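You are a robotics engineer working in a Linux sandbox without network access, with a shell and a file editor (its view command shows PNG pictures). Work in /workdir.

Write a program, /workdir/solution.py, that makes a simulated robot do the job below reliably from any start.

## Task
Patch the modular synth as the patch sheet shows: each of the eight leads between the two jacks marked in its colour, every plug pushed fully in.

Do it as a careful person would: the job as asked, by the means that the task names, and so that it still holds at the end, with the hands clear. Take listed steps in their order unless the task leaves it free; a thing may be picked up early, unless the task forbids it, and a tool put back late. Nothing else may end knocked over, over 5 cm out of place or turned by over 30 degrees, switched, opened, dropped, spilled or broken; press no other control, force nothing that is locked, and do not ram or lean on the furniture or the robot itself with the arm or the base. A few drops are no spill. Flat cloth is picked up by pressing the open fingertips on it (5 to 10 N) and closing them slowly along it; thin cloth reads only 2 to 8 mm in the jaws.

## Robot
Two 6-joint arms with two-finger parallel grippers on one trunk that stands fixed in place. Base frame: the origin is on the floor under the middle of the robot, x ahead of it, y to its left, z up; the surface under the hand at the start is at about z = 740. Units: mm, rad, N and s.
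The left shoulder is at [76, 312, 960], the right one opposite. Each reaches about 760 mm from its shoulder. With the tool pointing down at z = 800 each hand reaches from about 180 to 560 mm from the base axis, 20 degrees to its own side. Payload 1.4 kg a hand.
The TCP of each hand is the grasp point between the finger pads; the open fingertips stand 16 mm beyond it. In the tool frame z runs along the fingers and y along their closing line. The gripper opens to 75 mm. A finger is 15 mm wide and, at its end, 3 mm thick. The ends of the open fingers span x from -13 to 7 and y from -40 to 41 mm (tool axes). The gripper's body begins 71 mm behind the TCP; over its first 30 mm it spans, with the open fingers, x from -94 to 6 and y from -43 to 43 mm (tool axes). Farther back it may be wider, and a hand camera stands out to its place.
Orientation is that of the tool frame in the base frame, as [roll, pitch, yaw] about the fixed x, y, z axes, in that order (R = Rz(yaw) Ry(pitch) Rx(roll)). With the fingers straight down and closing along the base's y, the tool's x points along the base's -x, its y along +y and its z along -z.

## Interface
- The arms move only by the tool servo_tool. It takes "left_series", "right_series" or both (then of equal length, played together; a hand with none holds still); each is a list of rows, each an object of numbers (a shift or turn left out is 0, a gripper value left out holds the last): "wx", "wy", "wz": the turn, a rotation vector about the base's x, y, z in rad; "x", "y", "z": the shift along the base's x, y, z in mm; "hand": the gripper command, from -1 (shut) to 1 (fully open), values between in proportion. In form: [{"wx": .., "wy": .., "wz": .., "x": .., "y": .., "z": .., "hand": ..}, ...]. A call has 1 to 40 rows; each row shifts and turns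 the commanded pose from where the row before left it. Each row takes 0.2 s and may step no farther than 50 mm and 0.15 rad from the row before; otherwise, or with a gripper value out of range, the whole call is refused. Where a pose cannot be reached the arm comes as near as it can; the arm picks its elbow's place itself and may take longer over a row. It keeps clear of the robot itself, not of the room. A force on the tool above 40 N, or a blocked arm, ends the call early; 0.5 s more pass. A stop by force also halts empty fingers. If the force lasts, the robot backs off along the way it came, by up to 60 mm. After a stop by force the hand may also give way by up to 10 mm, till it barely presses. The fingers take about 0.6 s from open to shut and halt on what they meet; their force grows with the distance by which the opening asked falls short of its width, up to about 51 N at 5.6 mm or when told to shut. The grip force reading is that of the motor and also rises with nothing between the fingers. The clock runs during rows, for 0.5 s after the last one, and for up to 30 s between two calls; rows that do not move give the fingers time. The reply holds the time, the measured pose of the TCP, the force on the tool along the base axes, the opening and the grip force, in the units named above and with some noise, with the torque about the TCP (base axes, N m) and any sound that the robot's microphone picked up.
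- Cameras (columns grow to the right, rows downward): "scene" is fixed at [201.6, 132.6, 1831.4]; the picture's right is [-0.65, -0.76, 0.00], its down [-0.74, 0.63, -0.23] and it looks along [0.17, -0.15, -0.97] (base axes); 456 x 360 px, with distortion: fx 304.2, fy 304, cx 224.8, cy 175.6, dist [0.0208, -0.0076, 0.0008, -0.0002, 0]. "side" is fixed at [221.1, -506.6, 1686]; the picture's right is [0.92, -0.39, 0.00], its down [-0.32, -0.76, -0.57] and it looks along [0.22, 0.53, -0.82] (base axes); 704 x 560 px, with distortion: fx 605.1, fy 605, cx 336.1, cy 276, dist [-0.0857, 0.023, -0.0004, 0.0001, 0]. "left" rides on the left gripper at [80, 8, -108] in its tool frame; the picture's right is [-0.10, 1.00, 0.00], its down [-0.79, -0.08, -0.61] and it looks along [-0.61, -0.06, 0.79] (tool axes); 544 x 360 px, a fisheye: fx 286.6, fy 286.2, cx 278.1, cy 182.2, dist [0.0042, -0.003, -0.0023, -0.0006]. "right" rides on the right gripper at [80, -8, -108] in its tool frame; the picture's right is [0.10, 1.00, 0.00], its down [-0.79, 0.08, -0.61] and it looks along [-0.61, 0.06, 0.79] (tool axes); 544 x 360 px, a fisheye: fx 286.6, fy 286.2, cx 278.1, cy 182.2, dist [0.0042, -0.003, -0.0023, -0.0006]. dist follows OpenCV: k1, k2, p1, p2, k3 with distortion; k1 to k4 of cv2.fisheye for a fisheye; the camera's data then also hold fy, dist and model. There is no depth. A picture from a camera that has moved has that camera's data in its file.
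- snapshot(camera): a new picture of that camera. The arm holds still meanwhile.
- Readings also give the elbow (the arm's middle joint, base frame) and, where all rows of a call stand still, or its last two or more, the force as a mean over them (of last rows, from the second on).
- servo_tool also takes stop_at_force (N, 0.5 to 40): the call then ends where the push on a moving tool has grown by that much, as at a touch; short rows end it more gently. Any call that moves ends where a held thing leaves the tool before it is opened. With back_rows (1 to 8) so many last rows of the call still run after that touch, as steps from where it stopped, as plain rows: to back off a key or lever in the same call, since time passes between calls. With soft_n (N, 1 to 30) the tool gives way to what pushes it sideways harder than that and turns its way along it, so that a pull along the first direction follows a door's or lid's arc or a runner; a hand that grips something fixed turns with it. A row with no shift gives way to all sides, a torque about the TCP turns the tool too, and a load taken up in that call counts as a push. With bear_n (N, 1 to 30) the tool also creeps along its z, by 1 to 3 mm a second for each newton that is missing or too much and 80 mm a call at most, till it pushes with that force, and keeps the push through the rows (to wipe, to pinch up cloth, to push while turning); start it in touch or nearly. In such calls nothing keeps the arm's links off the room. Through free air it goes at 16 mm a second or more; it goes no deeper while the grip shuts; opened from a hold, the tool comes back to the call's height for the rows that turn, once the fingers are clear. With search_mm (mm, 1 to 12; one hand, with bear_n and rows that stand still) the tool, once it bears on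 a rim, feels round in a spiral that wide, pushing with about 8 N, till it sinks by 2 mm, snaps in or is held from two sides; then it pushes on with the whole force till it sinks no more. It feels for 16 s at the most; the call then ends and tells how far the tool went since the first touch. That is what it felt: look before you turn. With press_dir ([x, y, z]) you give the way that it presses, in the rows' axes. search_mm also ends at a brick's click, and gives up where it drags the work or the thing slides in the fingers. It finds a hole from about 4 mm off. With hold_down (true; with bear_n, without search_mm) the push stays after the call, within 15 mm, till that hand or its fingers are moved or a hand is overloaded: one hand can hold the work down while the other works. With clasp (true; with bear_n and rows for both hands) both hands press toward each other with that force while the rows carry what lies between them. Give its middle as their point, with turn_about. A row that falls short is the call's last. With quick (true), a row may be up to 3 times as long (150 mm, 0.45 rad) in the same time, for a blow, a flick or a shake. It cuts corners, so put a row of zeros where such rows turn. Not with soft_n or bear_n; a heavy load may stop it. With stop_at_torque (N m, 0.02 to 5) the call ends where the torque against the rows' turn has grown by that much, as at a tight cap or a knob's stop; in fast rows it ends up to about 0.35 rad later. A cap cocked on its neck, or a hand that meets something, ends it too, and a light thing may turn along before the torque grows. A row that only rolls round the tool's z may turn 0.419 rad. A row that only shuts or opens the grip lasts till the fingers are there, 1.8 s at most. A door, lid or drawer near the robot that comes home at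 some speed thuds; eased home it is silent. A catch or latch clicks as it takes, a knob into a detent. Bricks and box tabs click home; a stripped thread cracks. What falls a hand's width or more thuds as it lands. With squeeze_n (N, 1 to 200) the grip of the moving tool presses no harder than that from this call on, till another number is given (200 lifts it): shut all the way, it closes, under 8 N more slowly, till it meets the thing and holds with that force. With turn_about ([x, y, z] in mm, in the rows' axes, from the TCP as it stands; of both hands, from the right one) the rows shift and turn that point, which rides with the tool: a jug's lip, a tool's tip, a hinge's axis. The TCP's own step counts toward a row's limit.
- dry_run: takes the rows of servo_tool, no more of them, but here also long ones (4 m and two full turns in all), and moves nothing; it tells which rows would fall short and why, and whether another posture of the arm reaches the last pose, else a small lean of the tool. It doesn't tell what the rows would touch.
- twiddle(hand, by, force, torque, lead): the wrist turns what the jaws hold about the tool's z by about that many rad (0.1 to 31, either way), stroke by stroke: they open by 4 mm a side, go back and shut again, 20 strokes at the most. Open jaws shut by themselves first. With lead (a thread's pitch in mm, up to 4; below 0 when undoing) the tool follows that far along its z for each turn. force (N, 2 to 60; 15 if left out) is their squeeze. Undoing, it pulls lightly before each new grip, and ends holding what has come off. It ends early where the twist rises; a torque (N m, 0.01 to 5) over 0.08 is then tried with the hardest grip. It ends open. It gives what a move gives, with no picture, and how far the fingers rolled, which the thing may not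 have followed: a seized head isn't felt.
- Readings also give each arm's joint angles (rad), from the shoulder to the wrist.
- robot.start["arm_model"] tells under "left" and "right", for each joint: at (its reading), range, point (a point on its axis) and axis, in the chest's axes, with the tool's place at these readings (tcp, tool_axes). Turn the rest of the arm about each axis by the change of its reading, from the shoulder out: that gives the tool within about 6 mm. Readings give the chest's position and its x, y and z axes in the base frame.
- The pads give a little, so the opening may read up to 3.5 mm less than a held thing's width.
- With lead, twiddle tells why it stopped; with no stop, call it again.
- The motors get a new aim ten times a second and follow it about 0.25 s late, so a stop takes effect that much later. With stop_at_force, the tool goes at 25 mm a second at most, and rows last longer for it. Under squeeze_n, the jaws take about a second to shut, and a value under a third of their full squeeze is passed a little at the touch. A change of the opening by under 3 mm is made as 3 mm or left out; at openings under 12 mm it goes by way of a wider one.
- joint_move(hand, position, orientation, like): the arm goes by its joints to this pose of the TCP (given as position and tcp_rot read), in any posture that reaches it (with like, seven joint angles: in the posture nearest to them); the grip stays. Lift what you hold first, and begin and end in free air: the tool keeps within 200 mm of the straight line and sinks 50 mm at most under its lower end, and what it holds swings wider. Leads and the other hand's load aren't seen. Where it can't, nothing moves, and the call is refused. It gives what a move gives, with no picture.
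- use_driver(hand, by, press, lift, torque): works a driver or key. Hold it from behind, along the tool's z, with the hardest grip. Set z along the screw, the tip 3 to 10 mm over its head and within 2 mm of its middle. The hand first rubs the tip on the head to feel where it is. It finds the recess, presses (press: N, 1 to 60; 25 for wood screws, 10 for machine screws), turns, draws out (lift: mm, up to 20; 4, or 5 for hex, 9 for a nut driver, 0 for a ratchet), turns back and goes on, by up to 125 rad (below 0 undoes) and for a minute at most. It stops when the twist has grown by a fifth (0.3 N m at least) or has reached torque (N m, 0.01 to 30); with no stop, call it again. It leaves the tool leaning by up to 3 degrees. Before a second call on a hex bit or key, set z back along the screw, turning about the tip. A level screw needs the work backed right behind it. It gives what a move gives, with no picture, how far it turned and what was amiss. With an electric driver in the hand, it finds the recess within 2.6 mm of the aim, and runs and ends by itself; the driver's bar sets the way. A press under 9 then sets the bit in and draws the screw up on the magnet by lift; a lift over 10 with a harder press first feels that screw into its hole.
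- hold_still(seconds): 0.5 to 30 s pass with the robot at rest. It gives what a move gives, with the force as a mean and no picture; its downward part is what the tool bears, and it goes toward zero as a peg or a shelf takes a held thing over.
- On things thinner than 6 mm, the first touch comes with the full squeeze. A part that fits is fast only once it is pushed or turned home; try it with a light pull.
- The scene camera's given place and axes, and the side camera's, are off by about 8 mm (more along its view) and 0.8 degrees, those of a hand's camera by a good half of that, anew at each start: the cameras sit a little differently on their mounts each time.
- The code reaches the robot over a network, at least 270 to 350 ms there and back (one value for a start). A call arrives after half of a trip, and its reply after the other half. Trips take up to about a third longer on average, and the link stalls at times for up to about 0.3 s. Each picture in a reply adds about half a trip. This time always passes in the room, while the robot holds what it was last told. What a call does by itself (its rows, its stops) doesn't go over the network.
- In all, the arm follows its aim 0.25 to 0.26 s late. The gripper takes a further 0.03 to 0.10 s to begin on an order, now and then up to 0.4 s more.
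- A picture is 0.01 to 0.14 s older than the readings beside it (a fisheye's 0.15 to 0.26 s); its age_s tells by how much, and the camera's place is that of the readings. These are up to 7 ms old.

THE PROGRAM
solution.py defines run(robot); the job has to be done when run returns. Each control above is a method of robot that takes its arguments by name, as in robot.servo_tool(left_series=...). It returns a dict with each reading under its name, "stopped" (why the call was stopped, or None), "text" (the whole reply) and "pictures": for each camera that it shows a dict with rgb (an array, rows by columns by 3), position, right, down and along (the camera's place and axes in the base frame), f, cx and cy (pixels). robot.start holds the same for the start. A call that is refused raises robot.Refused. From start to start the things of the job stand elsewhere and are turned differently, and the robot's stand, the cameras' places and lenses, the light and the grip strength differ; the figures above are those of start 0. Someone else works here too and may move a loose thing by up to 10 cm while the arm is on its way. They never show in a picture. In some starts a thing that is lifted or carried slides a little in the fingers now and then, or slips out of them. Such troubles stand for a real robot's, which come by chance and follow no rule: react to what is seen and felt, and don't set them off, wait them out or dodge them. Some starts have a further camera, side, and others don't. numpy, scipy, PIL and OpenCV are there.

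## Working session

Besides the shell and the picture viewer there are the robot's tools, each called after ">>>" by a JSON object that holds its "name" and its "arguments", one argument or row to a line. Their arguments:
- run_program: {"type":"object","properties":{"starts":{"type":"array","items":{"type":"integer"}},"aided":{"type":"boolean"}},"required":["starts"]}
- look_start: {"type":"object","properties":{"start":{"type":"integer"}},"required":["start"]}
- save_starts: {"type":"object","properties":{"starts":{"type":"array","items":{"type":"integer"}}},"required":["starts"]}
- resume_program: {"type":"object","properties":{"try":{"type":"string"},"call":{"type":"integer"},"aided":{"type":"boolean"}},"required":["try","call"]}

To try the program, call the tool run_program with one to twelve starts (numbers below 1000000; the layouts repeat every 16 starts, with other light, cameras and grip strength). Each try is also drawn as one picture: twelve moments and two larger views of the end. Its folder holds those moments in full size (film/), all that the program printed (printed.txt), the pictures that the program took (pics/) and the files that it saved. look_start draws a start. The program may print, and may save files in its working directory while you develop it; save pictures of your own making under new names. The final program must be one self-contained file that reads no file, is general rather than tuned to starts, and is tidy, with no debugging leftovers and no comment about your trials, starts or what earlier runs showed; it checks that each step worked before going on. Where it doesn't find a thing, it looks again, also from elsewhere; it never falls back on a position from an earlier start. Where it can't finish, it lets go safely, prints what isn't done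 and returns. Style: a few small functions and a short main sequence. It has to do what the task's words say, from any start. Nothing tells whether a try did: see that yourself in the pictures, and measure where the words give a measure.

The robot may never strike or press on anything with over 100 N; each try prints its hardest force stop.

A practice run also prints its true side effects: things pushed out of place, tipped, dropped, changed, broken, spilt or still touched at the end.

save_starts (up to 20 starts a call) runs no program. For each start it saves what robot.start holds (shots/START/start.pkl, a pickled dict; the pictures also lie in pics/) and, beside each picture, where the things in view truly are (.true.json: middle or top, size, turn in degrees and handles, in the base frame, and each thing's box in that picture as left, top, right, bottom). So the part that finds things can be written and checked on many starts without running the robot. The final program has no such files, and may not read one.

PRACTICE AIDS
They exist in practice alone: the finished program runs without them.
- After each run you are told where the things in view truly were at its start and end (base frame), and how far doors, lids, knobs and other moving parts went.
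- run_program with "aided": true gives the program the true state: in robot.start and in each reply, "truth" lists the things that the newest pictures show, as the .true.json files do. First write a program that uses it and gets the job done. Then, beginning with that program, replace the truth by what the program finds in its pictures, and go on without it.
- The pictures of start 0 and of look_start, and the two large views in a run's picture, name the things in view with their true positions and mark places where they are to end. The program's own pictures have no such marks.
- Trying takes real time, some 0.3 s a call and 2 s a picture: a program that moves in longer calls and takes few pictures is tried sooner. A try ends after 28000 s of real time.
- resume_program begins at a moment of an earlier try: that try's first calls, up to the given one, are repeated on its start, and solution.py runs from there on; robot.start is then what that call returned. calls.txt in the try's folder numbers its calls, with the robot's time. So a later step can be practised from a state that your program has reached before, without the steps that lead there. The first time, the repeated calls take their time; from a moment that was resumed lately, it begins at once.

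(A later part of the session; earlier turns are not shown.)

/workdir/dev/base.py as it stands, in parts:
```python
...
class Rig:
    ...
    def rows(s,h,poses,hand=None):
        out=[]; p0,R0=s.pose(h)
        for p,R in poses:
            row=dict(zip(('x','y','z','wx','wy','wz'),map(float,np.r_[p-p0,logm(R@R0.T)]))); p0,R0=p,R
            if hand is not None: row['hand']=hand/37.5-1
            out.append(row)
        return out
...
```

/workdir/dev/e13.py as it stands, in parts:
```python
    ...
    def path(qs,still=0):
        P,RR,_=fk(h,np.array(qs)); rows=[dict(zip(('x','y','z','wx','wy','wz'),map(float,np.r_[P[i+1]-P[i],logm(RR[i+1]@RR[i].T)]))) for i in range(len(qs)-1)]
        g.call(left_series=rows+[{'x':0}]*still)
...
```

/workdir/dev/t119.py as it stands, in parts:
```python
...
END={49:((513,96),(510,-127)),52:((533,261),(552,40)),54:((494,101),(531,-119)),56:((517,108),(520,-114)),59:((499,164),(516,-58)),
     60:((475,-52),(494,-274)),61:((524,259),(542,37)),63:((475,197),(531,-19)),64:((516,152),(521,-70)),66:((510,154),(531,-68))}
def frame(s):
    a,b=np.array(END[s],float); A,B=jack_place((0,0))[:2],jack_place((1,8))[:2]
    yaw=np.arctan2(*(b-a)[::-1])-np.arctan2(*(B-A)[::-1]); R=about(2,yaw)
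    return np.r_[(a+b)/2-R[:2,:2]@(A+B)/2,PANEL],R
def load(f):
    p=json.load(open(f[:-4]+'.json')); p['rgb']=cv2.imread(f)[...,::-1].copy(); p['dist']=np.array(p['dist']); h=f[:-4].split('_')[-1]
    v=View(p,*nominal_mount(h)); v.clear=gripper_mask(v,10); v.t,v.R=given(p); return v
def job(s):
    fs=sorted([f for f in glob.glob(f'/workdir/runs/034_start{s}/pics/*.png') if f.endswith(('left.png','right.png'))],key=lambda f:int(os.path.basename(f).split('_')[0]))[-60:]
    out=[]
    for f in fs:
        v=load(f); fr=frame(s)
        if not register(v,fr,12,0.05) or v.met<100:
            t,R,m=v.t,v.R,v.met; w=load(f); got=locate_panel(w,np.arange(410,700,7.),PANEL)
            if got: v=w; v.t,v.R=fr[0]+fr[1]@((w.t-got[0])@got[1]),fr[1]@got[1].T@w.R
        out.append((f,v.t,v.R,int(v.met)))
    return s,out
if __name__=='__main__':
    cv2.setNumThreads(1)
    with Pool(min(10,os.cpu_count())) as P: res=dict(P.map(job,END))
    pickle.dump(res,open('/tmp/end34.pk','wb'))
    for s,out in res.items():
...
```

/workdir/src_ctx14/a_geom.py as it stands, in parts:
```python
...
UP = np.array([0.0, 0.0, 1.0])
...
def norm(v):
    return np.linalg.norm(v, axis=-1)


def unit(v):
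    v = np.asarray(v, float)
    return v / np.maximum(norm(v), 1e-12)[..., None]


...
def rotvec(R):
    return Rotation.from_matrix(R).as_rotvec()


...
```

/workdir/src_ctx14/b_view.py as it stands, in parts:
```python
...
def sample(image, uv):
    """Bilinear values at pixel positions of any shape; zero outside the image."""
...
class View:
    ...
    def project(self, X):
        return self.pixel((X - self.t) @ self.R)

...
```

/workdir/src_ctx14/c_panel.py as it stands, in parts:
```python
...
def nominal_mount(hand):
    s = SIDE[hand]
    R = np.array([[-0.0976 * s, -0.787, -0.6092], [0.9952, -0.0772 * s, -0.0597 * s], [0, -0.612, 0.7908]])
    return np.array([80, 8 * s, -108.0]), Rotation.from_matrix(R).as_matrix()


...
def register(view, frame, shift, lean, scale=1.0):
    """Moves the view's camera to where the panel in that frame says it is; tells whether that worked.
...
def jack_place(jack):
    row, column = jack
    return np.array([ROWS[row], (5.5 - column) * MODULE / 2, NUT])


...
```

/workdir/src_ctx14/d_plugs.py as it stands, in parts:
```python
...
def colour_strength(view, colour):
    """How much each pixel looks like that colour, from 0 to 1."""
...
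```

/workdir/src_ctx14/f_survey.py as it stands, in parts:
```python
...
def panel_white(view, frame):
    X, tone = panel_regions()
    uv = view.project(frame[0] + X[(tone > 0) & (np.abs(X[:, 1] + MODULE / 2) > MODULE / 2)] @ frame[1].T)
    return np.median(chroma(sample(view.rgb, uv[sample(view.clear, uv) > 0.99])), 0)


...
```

View /workdir/v/b.png

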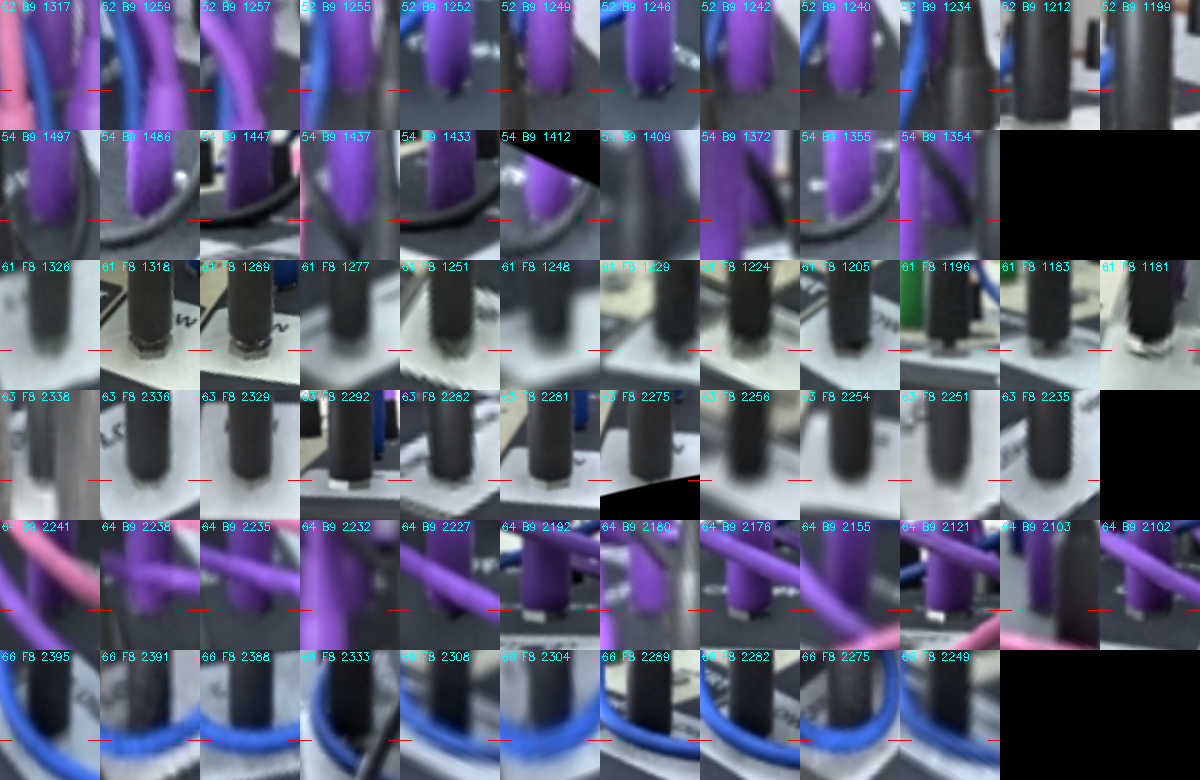

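```bash
cd /workdir/dev; cat > t122.py <<'EOF'
# large foot crops: start,row,col,picture,...
from t119 import *
res=pickle.load(open('/tmp/end34.pk','rb')); rows=[]
def crop(v,hole,k=.1):
    to=unit((v.t-hole)*[1,1,0]); X=hole+4.5*to+np.arange(12,-6,-k)[:180,None,None]*UP+np.arange(-10,10,k)[None,:200,None]*np.cross(UP,to)
    im=sample(v.rgb,v.project(X)); im=np.clip(im*min(3,230/max(np.percentile(im,99),1)),0,255).astype(np.uint8)
    for mm in range(0,5): im[120-10*mm,:24 if mm==0 else 10]=im[120-10*mm,-(24 if mm==0 else 10):]=(255,0,0)
    return im
if __name__=='__main__':
  for a in sys.argv[1:]:
    s,r,c,*ns=map(int,a.split(',')); fr=frame(s); hole=fr[0]+fr[1]@jack_place((r,c)); ims=[]
    for f,t,R,m in res[s]:
        n=int(os.path.basename(f).split('_')[0])
        if n in ns:
            v=load(f); v.t,v.R=t,R; im=crop(v,hole); cv2.putText(im,f"{s} {'FB'[r]}{c} {n} m{m} el{np.degrees(np.arcsin(unit(t-hole)[2])):.0f}",(1,12),0,.42,(0,255,255),1); ims.append(im)
    rows.append(np.hstack((ims+[np.zeros((180,200,3),np.uint8)]*6)[:6]))
  cv2.imwrite('/workdir/v/b.png',np.vstack(rows)[...,::-1])
EOF
python t122.py 61,0,8,1183,1196,1205,1289,1318,1326 61,1,10,1183,1196,1205,1289,1318,1326 61,0,7,1183,1196,1205,1289,1318,1326 66,0,8,2282,2289,2308,2333,2388,2395; python - <<'EOF'
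from t119 import *
for s in END:
    T={t['name']:t for f in glob.glob(f'/workdir/shots/{s}/pics/*.true.json') for t in (lambda d:d if isinstance(d,list) else d.get('things',d))(json.load(open(f)))}
    print(s,[(k,t.get('centre'),t.get('turn')) for k,t in T.items() if 'lead' not in k and 'plug' not in k][:3],'end',frame(s)[0].round(1),round(np.degrees(rotvec(frame(s)[1])[2]),1))
EOF
```

```text
49 [] end [531.8 -60.8 792.5] -9.6
52 [] end [567.2 107.5 792.5] -3.9
54 [] end [540.6 -49.9 792.5] 0.7
56 [] end [540.  -47.7 792.5] -8.0
59 [] end [531.8   9.7 792.5] -4.4
60 [] end [ 509.2 -206.   792.5] -3.9
61 [] end [557.5 104.9 792.5] -4.2
63 [] end [534.5  50.7 792.5] 5.7
64 [] end [540.4  -3.5 792.5] -7.5
66 [] end [545.5   0.2 792.5] -3.4
```

View /workdir/v/b.png

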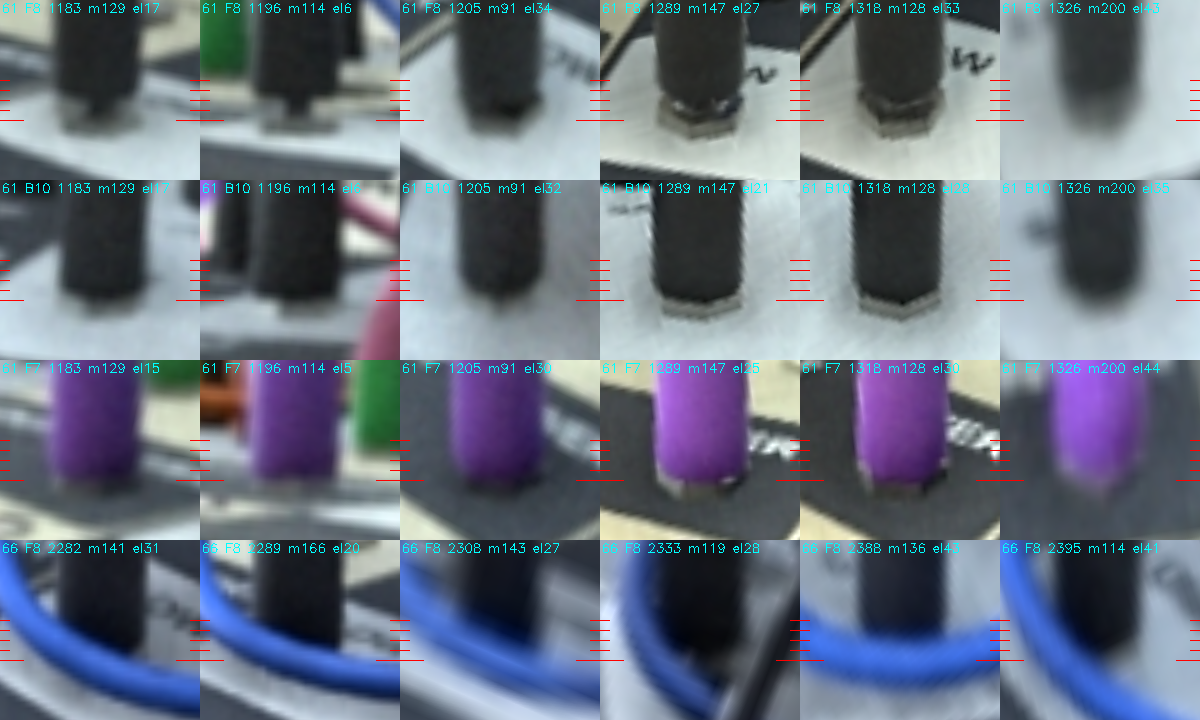

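```bash
cd /workdir/dev; cat > t123.py <<'EOF'
# large foot crops of purple, black and pink from the sharpest low views in which the plug's body is seen
from t122 import *
J=(((0,7),'purple'),((1,9),'purple'),((0,8),'black'),((1,10),'black'),((0,6),'pink'),((1,11),'pink'))
rows=[]
for s in map(int,sys.argv[1].split(',')):
    fr=frame(s); V=[]
    for f,t,R,m in res[s]:
        if m>=90:
            v=load(f); v.t,v.R,v.met=t,R,m; v.white=panel_white(v,fr); v.maps={c:colour_strength(v,c) for c in ('purple','black','pink')}; V.append((int(os.path.basename(f).split('_')[0]),v))
    ims=[]
    for j,c in J:
        hole=fr[0]+fr[1]@jack_place(j); C=[]
        for n,v in V:
            to=unit((v.t-hole)*[1,1,0]); side=np.cross(UP,to)
            body=np.array([hole+h*UP+4.5*to+a*side for h in (4.5,7,10) for a in (-2.5,0,2.5)]); low=np.array([hole+h*UP+4.5*to+a*side for h in (-2,0,2) for a in (-3,0,3)])
            other=max(sample(colour_strength(v,o),v.project(low)).mean() for o in ('blue','green','pink','purple','orange') if o!=c) if sample(v.maps[c],v.project(body)).min()>.4 else 1
            if other<.15 and sample(v.clear,v.project(low)).min()>.5:
                el=np.arcsin(unit(v.t-hole)[2]); C.append((norm(v.t-hole)/np.cos(el)+100*max(el-.35,0)-.05*n,n,v,el))
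        im=np.zeros((180,200,3),np.uint8)
        if C:
            _,n,v,el=min(C,key=lambda c:c[0]); im=crop(v,hole); cv2.putText(im,f"{s} {'FB'[j[0]]}{j[1]} {n} el{np.degrees(el):.0f}",(1,12),0,.42,(0,255,255),1)
        ims.append(im)
    rows.append(np.hstack(ims))
cv2.imwrite(sys.argv[2],np.vstack(rows)[...,::-1])
EOF
python t123.py 49,52,54,56,59 /workdir/v/c1.png & python t123.py 60,61,63,64,66 /workdir/v/c2.png; wait; head -c 1500 /workdir/shots/61/pics/000_scene.true.json | tail -c 700; grep -ho '"name": "[^"]*"' /workdir/shots/61/pics/*.true.json | sort -u
```

```text
lug", "centre": [580.0, -141.0, 745.0], "size": [10.0, 10.0, 46.0], "yaw": -161.0, "tilt": 90, "foot_top_z": [740.0, 750.0]}, {"name": "orange patch plug", "centre": [619.0, -135.0, 745.0], "size": [10.0, 10.0, 46.0], "yaw": -126.0, "tilt": 90, "foot_top_z": [740.0, 750.0]}, {"name": "yellow synth lead", "centre": [422.0, -154.0, 742.0], "corners": [[430.0, -219.0, 742.0], [457.0, -203.0, 742.0], [417.0, -75.0, 745.0], [378.0, -87.0, 745.0]], "top_z": 745.0, "box": [274, 193, 305, 209]}, {"name": "yellow patch plug", "centre": [370.0, -65.0, 745.0], "size": [10.0, 10.0, 46.0], "yaw": -156.0, "tilt": 90, "foot_top_z": [740.0, 750.0], "box": [304, 207, 313, 215]}, {"name": "yellow patch plug","name": "blue patch plug"
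"name": "blue synth lead"
"name": "green patch plug"
"name": "green synth lead"
"name": "orange patch plug"
"name": "orange synth lead"
"name": "purple synth lead"
"name": "red patch plug"
"name": "red synth lead"
"name": "yellow patch plug"
"name": "yellow synth lead"
```

View /workdir/v/c1.png

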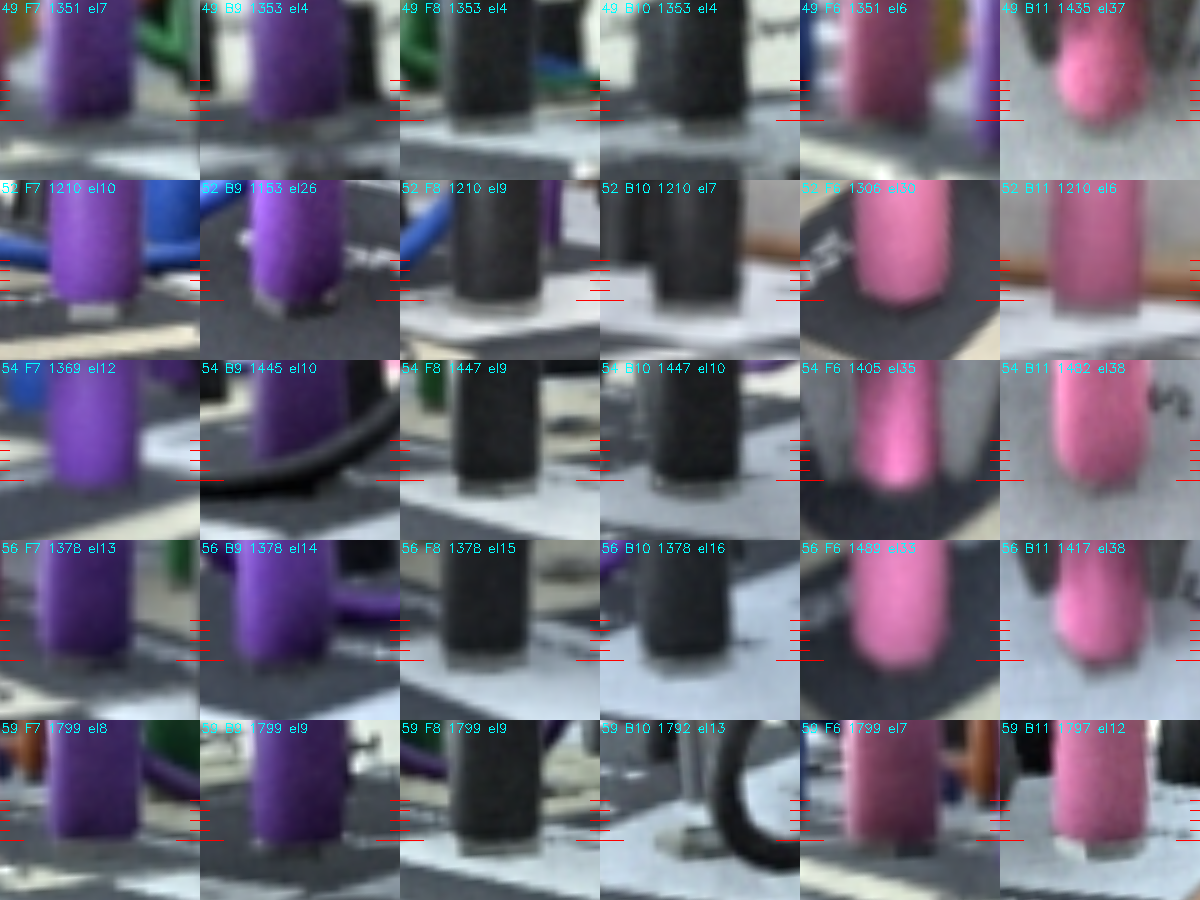

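View /workdir/v/c2.png

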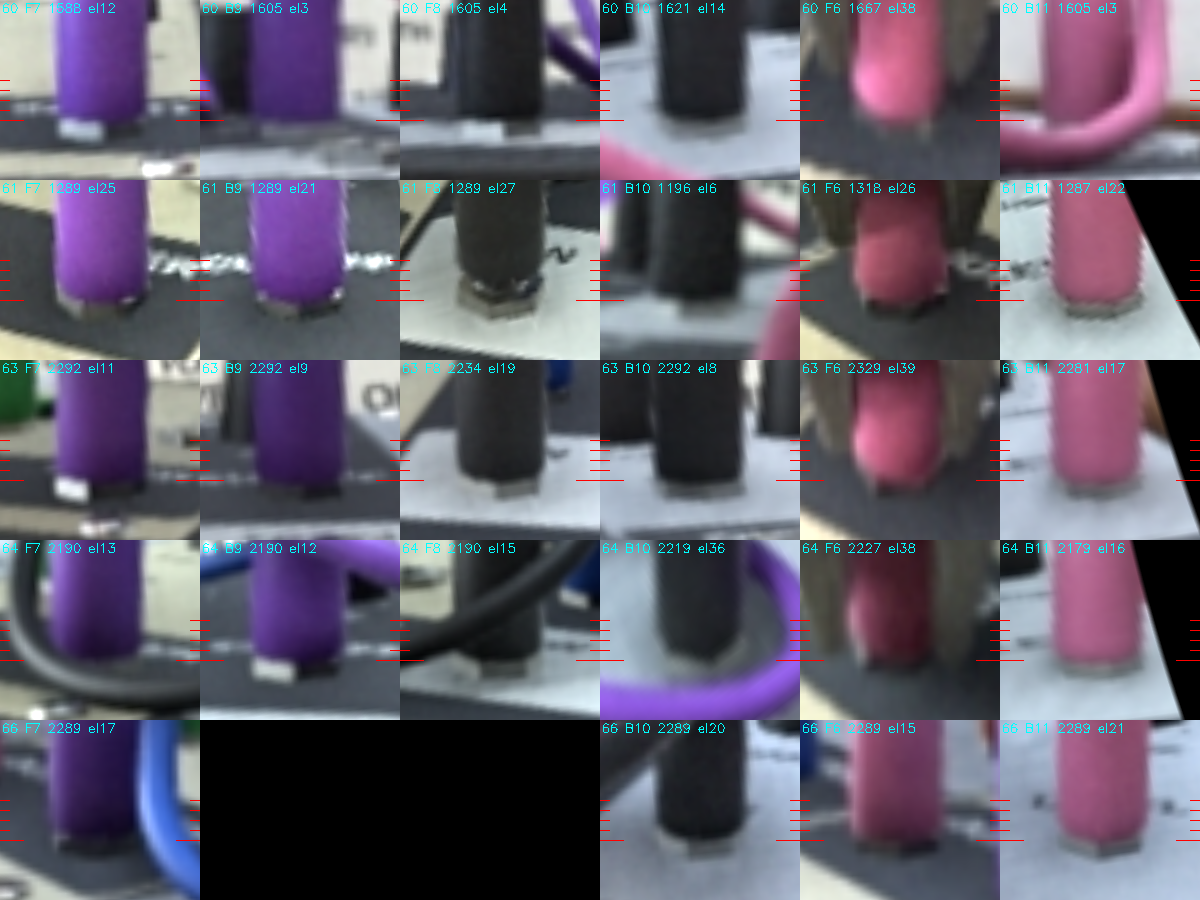

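```bash
cd /workdir/dev; python t122.py 59,1,10,1813,1815,1817,1823,1828,1831 66,1,9,2289,2333,2385,2388,2391,2395 54,1,9,1355,1437,1482,1486,1497,1499 60,1,11,1621,1661,1667,1673,1675,1677 64,1,10,2190,2192,2221,2227,2235,2241; cp ../v/b.png ../v/c1.png
cat > t124.py <<'EOF'
# the pictures of start 61 around the seating of the black plug at F8
from t122 import *
fr=frame(61); hole=fr[0]+fr[1]@jack_place((0,8)); ims=[]; out=[]
fs=sorted([f for f in glob.glob('/workdir/runs/034_start61/pics/*.png') if f.endswith(('left.png','right.png'))],key=lambda f:int(os.path.basename(f).split('_')[0]))
for f in fs:
    n=int(os.path.basename(f).split('_')[0])
    if not 950<n<1185: continue
    v=load(f); tip=v.t+v.R@(nominal_mount(f[:-4].split('_')[-1])[1].T@(np.array([12,0,30])-nominal_mount(f[:-4].split('_')[-1])[0]))
    if norm(tip-hole)<30 and register(v,fr,12,0.05):
        im=crop(v,hole); cv2.putText(im,f"{n} m{v.met} el{np.degrees(np.arcsin(unit(v.t-hole)[2])):.0f}",(1,12),0,.42,(0,255,255),1); ims.append(im)
        v.white=panel_white(v,fr); to=unit((v.t-hole)*[1,1,0]); out.append((f,v.t,v.R,v.met)); print(n,v.met,sample(colour_strength(v,'black'),v.project(hole+np.outer([0.4,1.2,2,3,5],UP)+4.5*to)))
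ims=ims[-12:]; ims+=[np.zeros((180,200,3),np.uint8)]*(-len(ims)%6)
cv2.imwrite('/workdir/v/c2.png',np.vstack([np.hstack(ims[i:i+6]) for i in range(0,len(ims),6)])[...,::-1]); pickle.dump(out,open('/tmp/f8.pk','wb'))
EOF
python t124.py
```

```text
977 163 [0.61 0.87 1.   0.73 1.  ]
980 168 [0.57 0.91 0.93 0.32 1.  ]
984 171 [0.69 0.95 0.88 0.47 1.  ]
986 170 [0.84 1.   1.   1.   0.85]
988 169 [0.73 1.   1.   1.   0.9 ]
990 172 [0.87 1.   1.   1.   0.94]
993 175 [0.82 1.   1.   1.   0.19]
995 171 [0.59 0.99 1.   1.   0.42]
1001 167 [0.64 1.   1.   1.   1.  ]
1004 169 [0.93 1.   1.   1.   1.  ]
1006 165 [0.73 1.   1.   1.   1.  ]
1009 172 [0.98 1.   1.   1.   1.  ]
1011 103 [0.78 1.   1.   1.   1.  ]
1018 158 [0.89 1.   1.   0.83 0.79]
1020 160 [0.85 1.   1.   0.94 1.  ]
1023 164 [0.95 0.98 0.85 1.   0.98]
1025 152 [0.78 0.97 1.   1.   0.84]
1027 164 [0.83 1.   1.   0.98 0.95]
1029 150 [0.64 1.   1.   1.   1.  ]
1035 149 [1. 1. 1. 1. 1.]
```

View /workdir/v/c1.png

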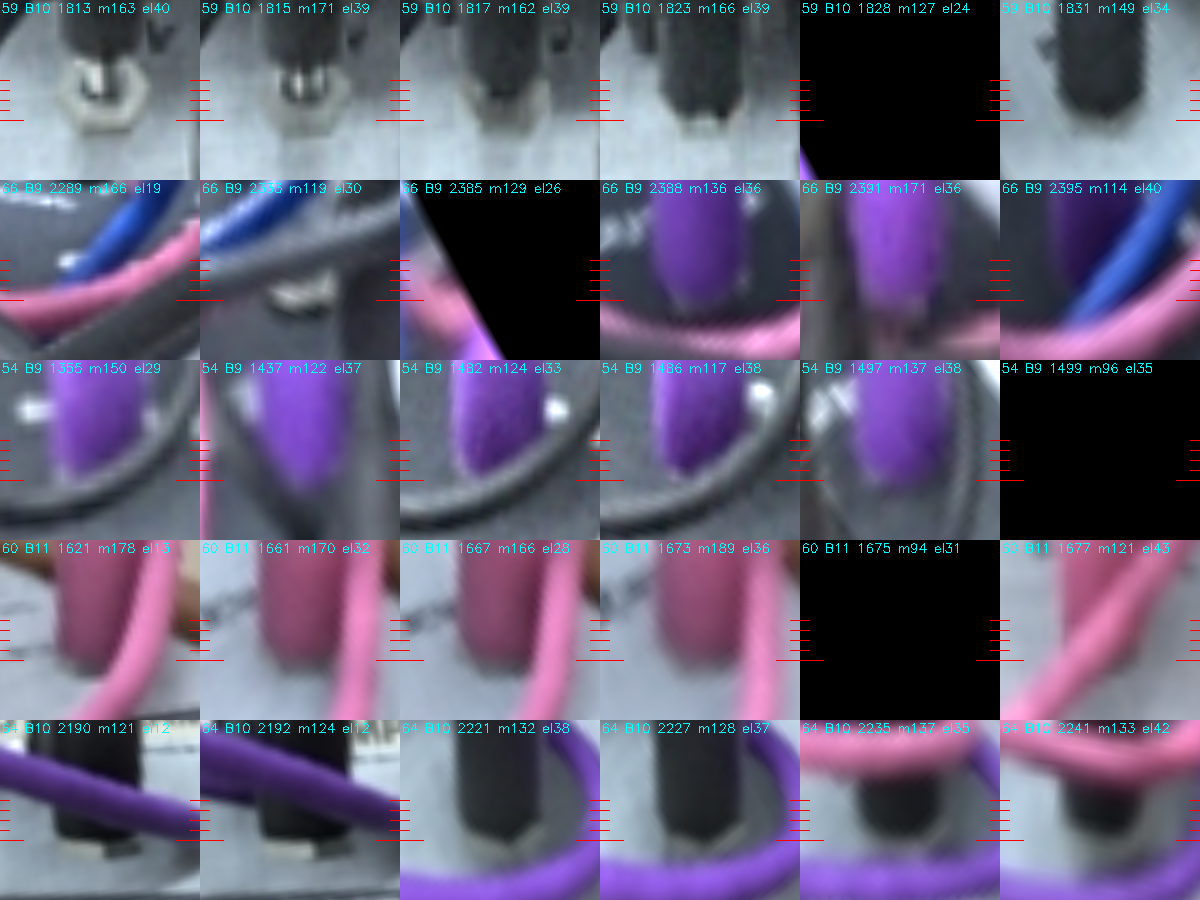

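View /workdir/v/c2.png

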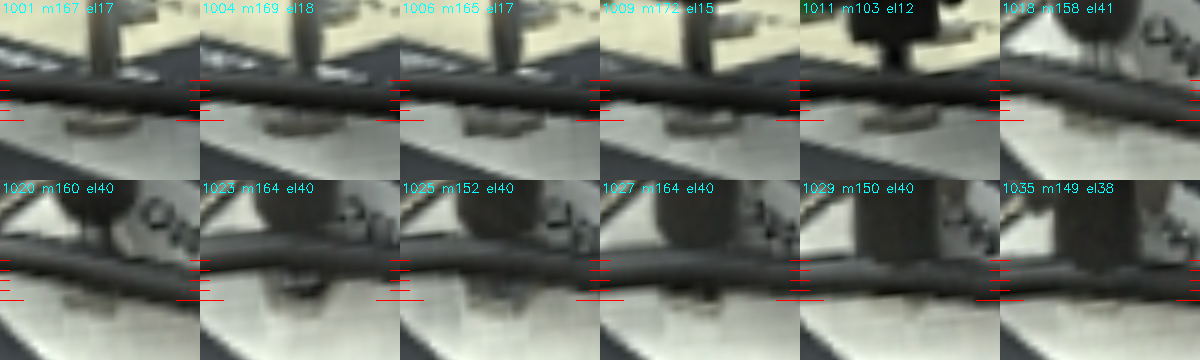

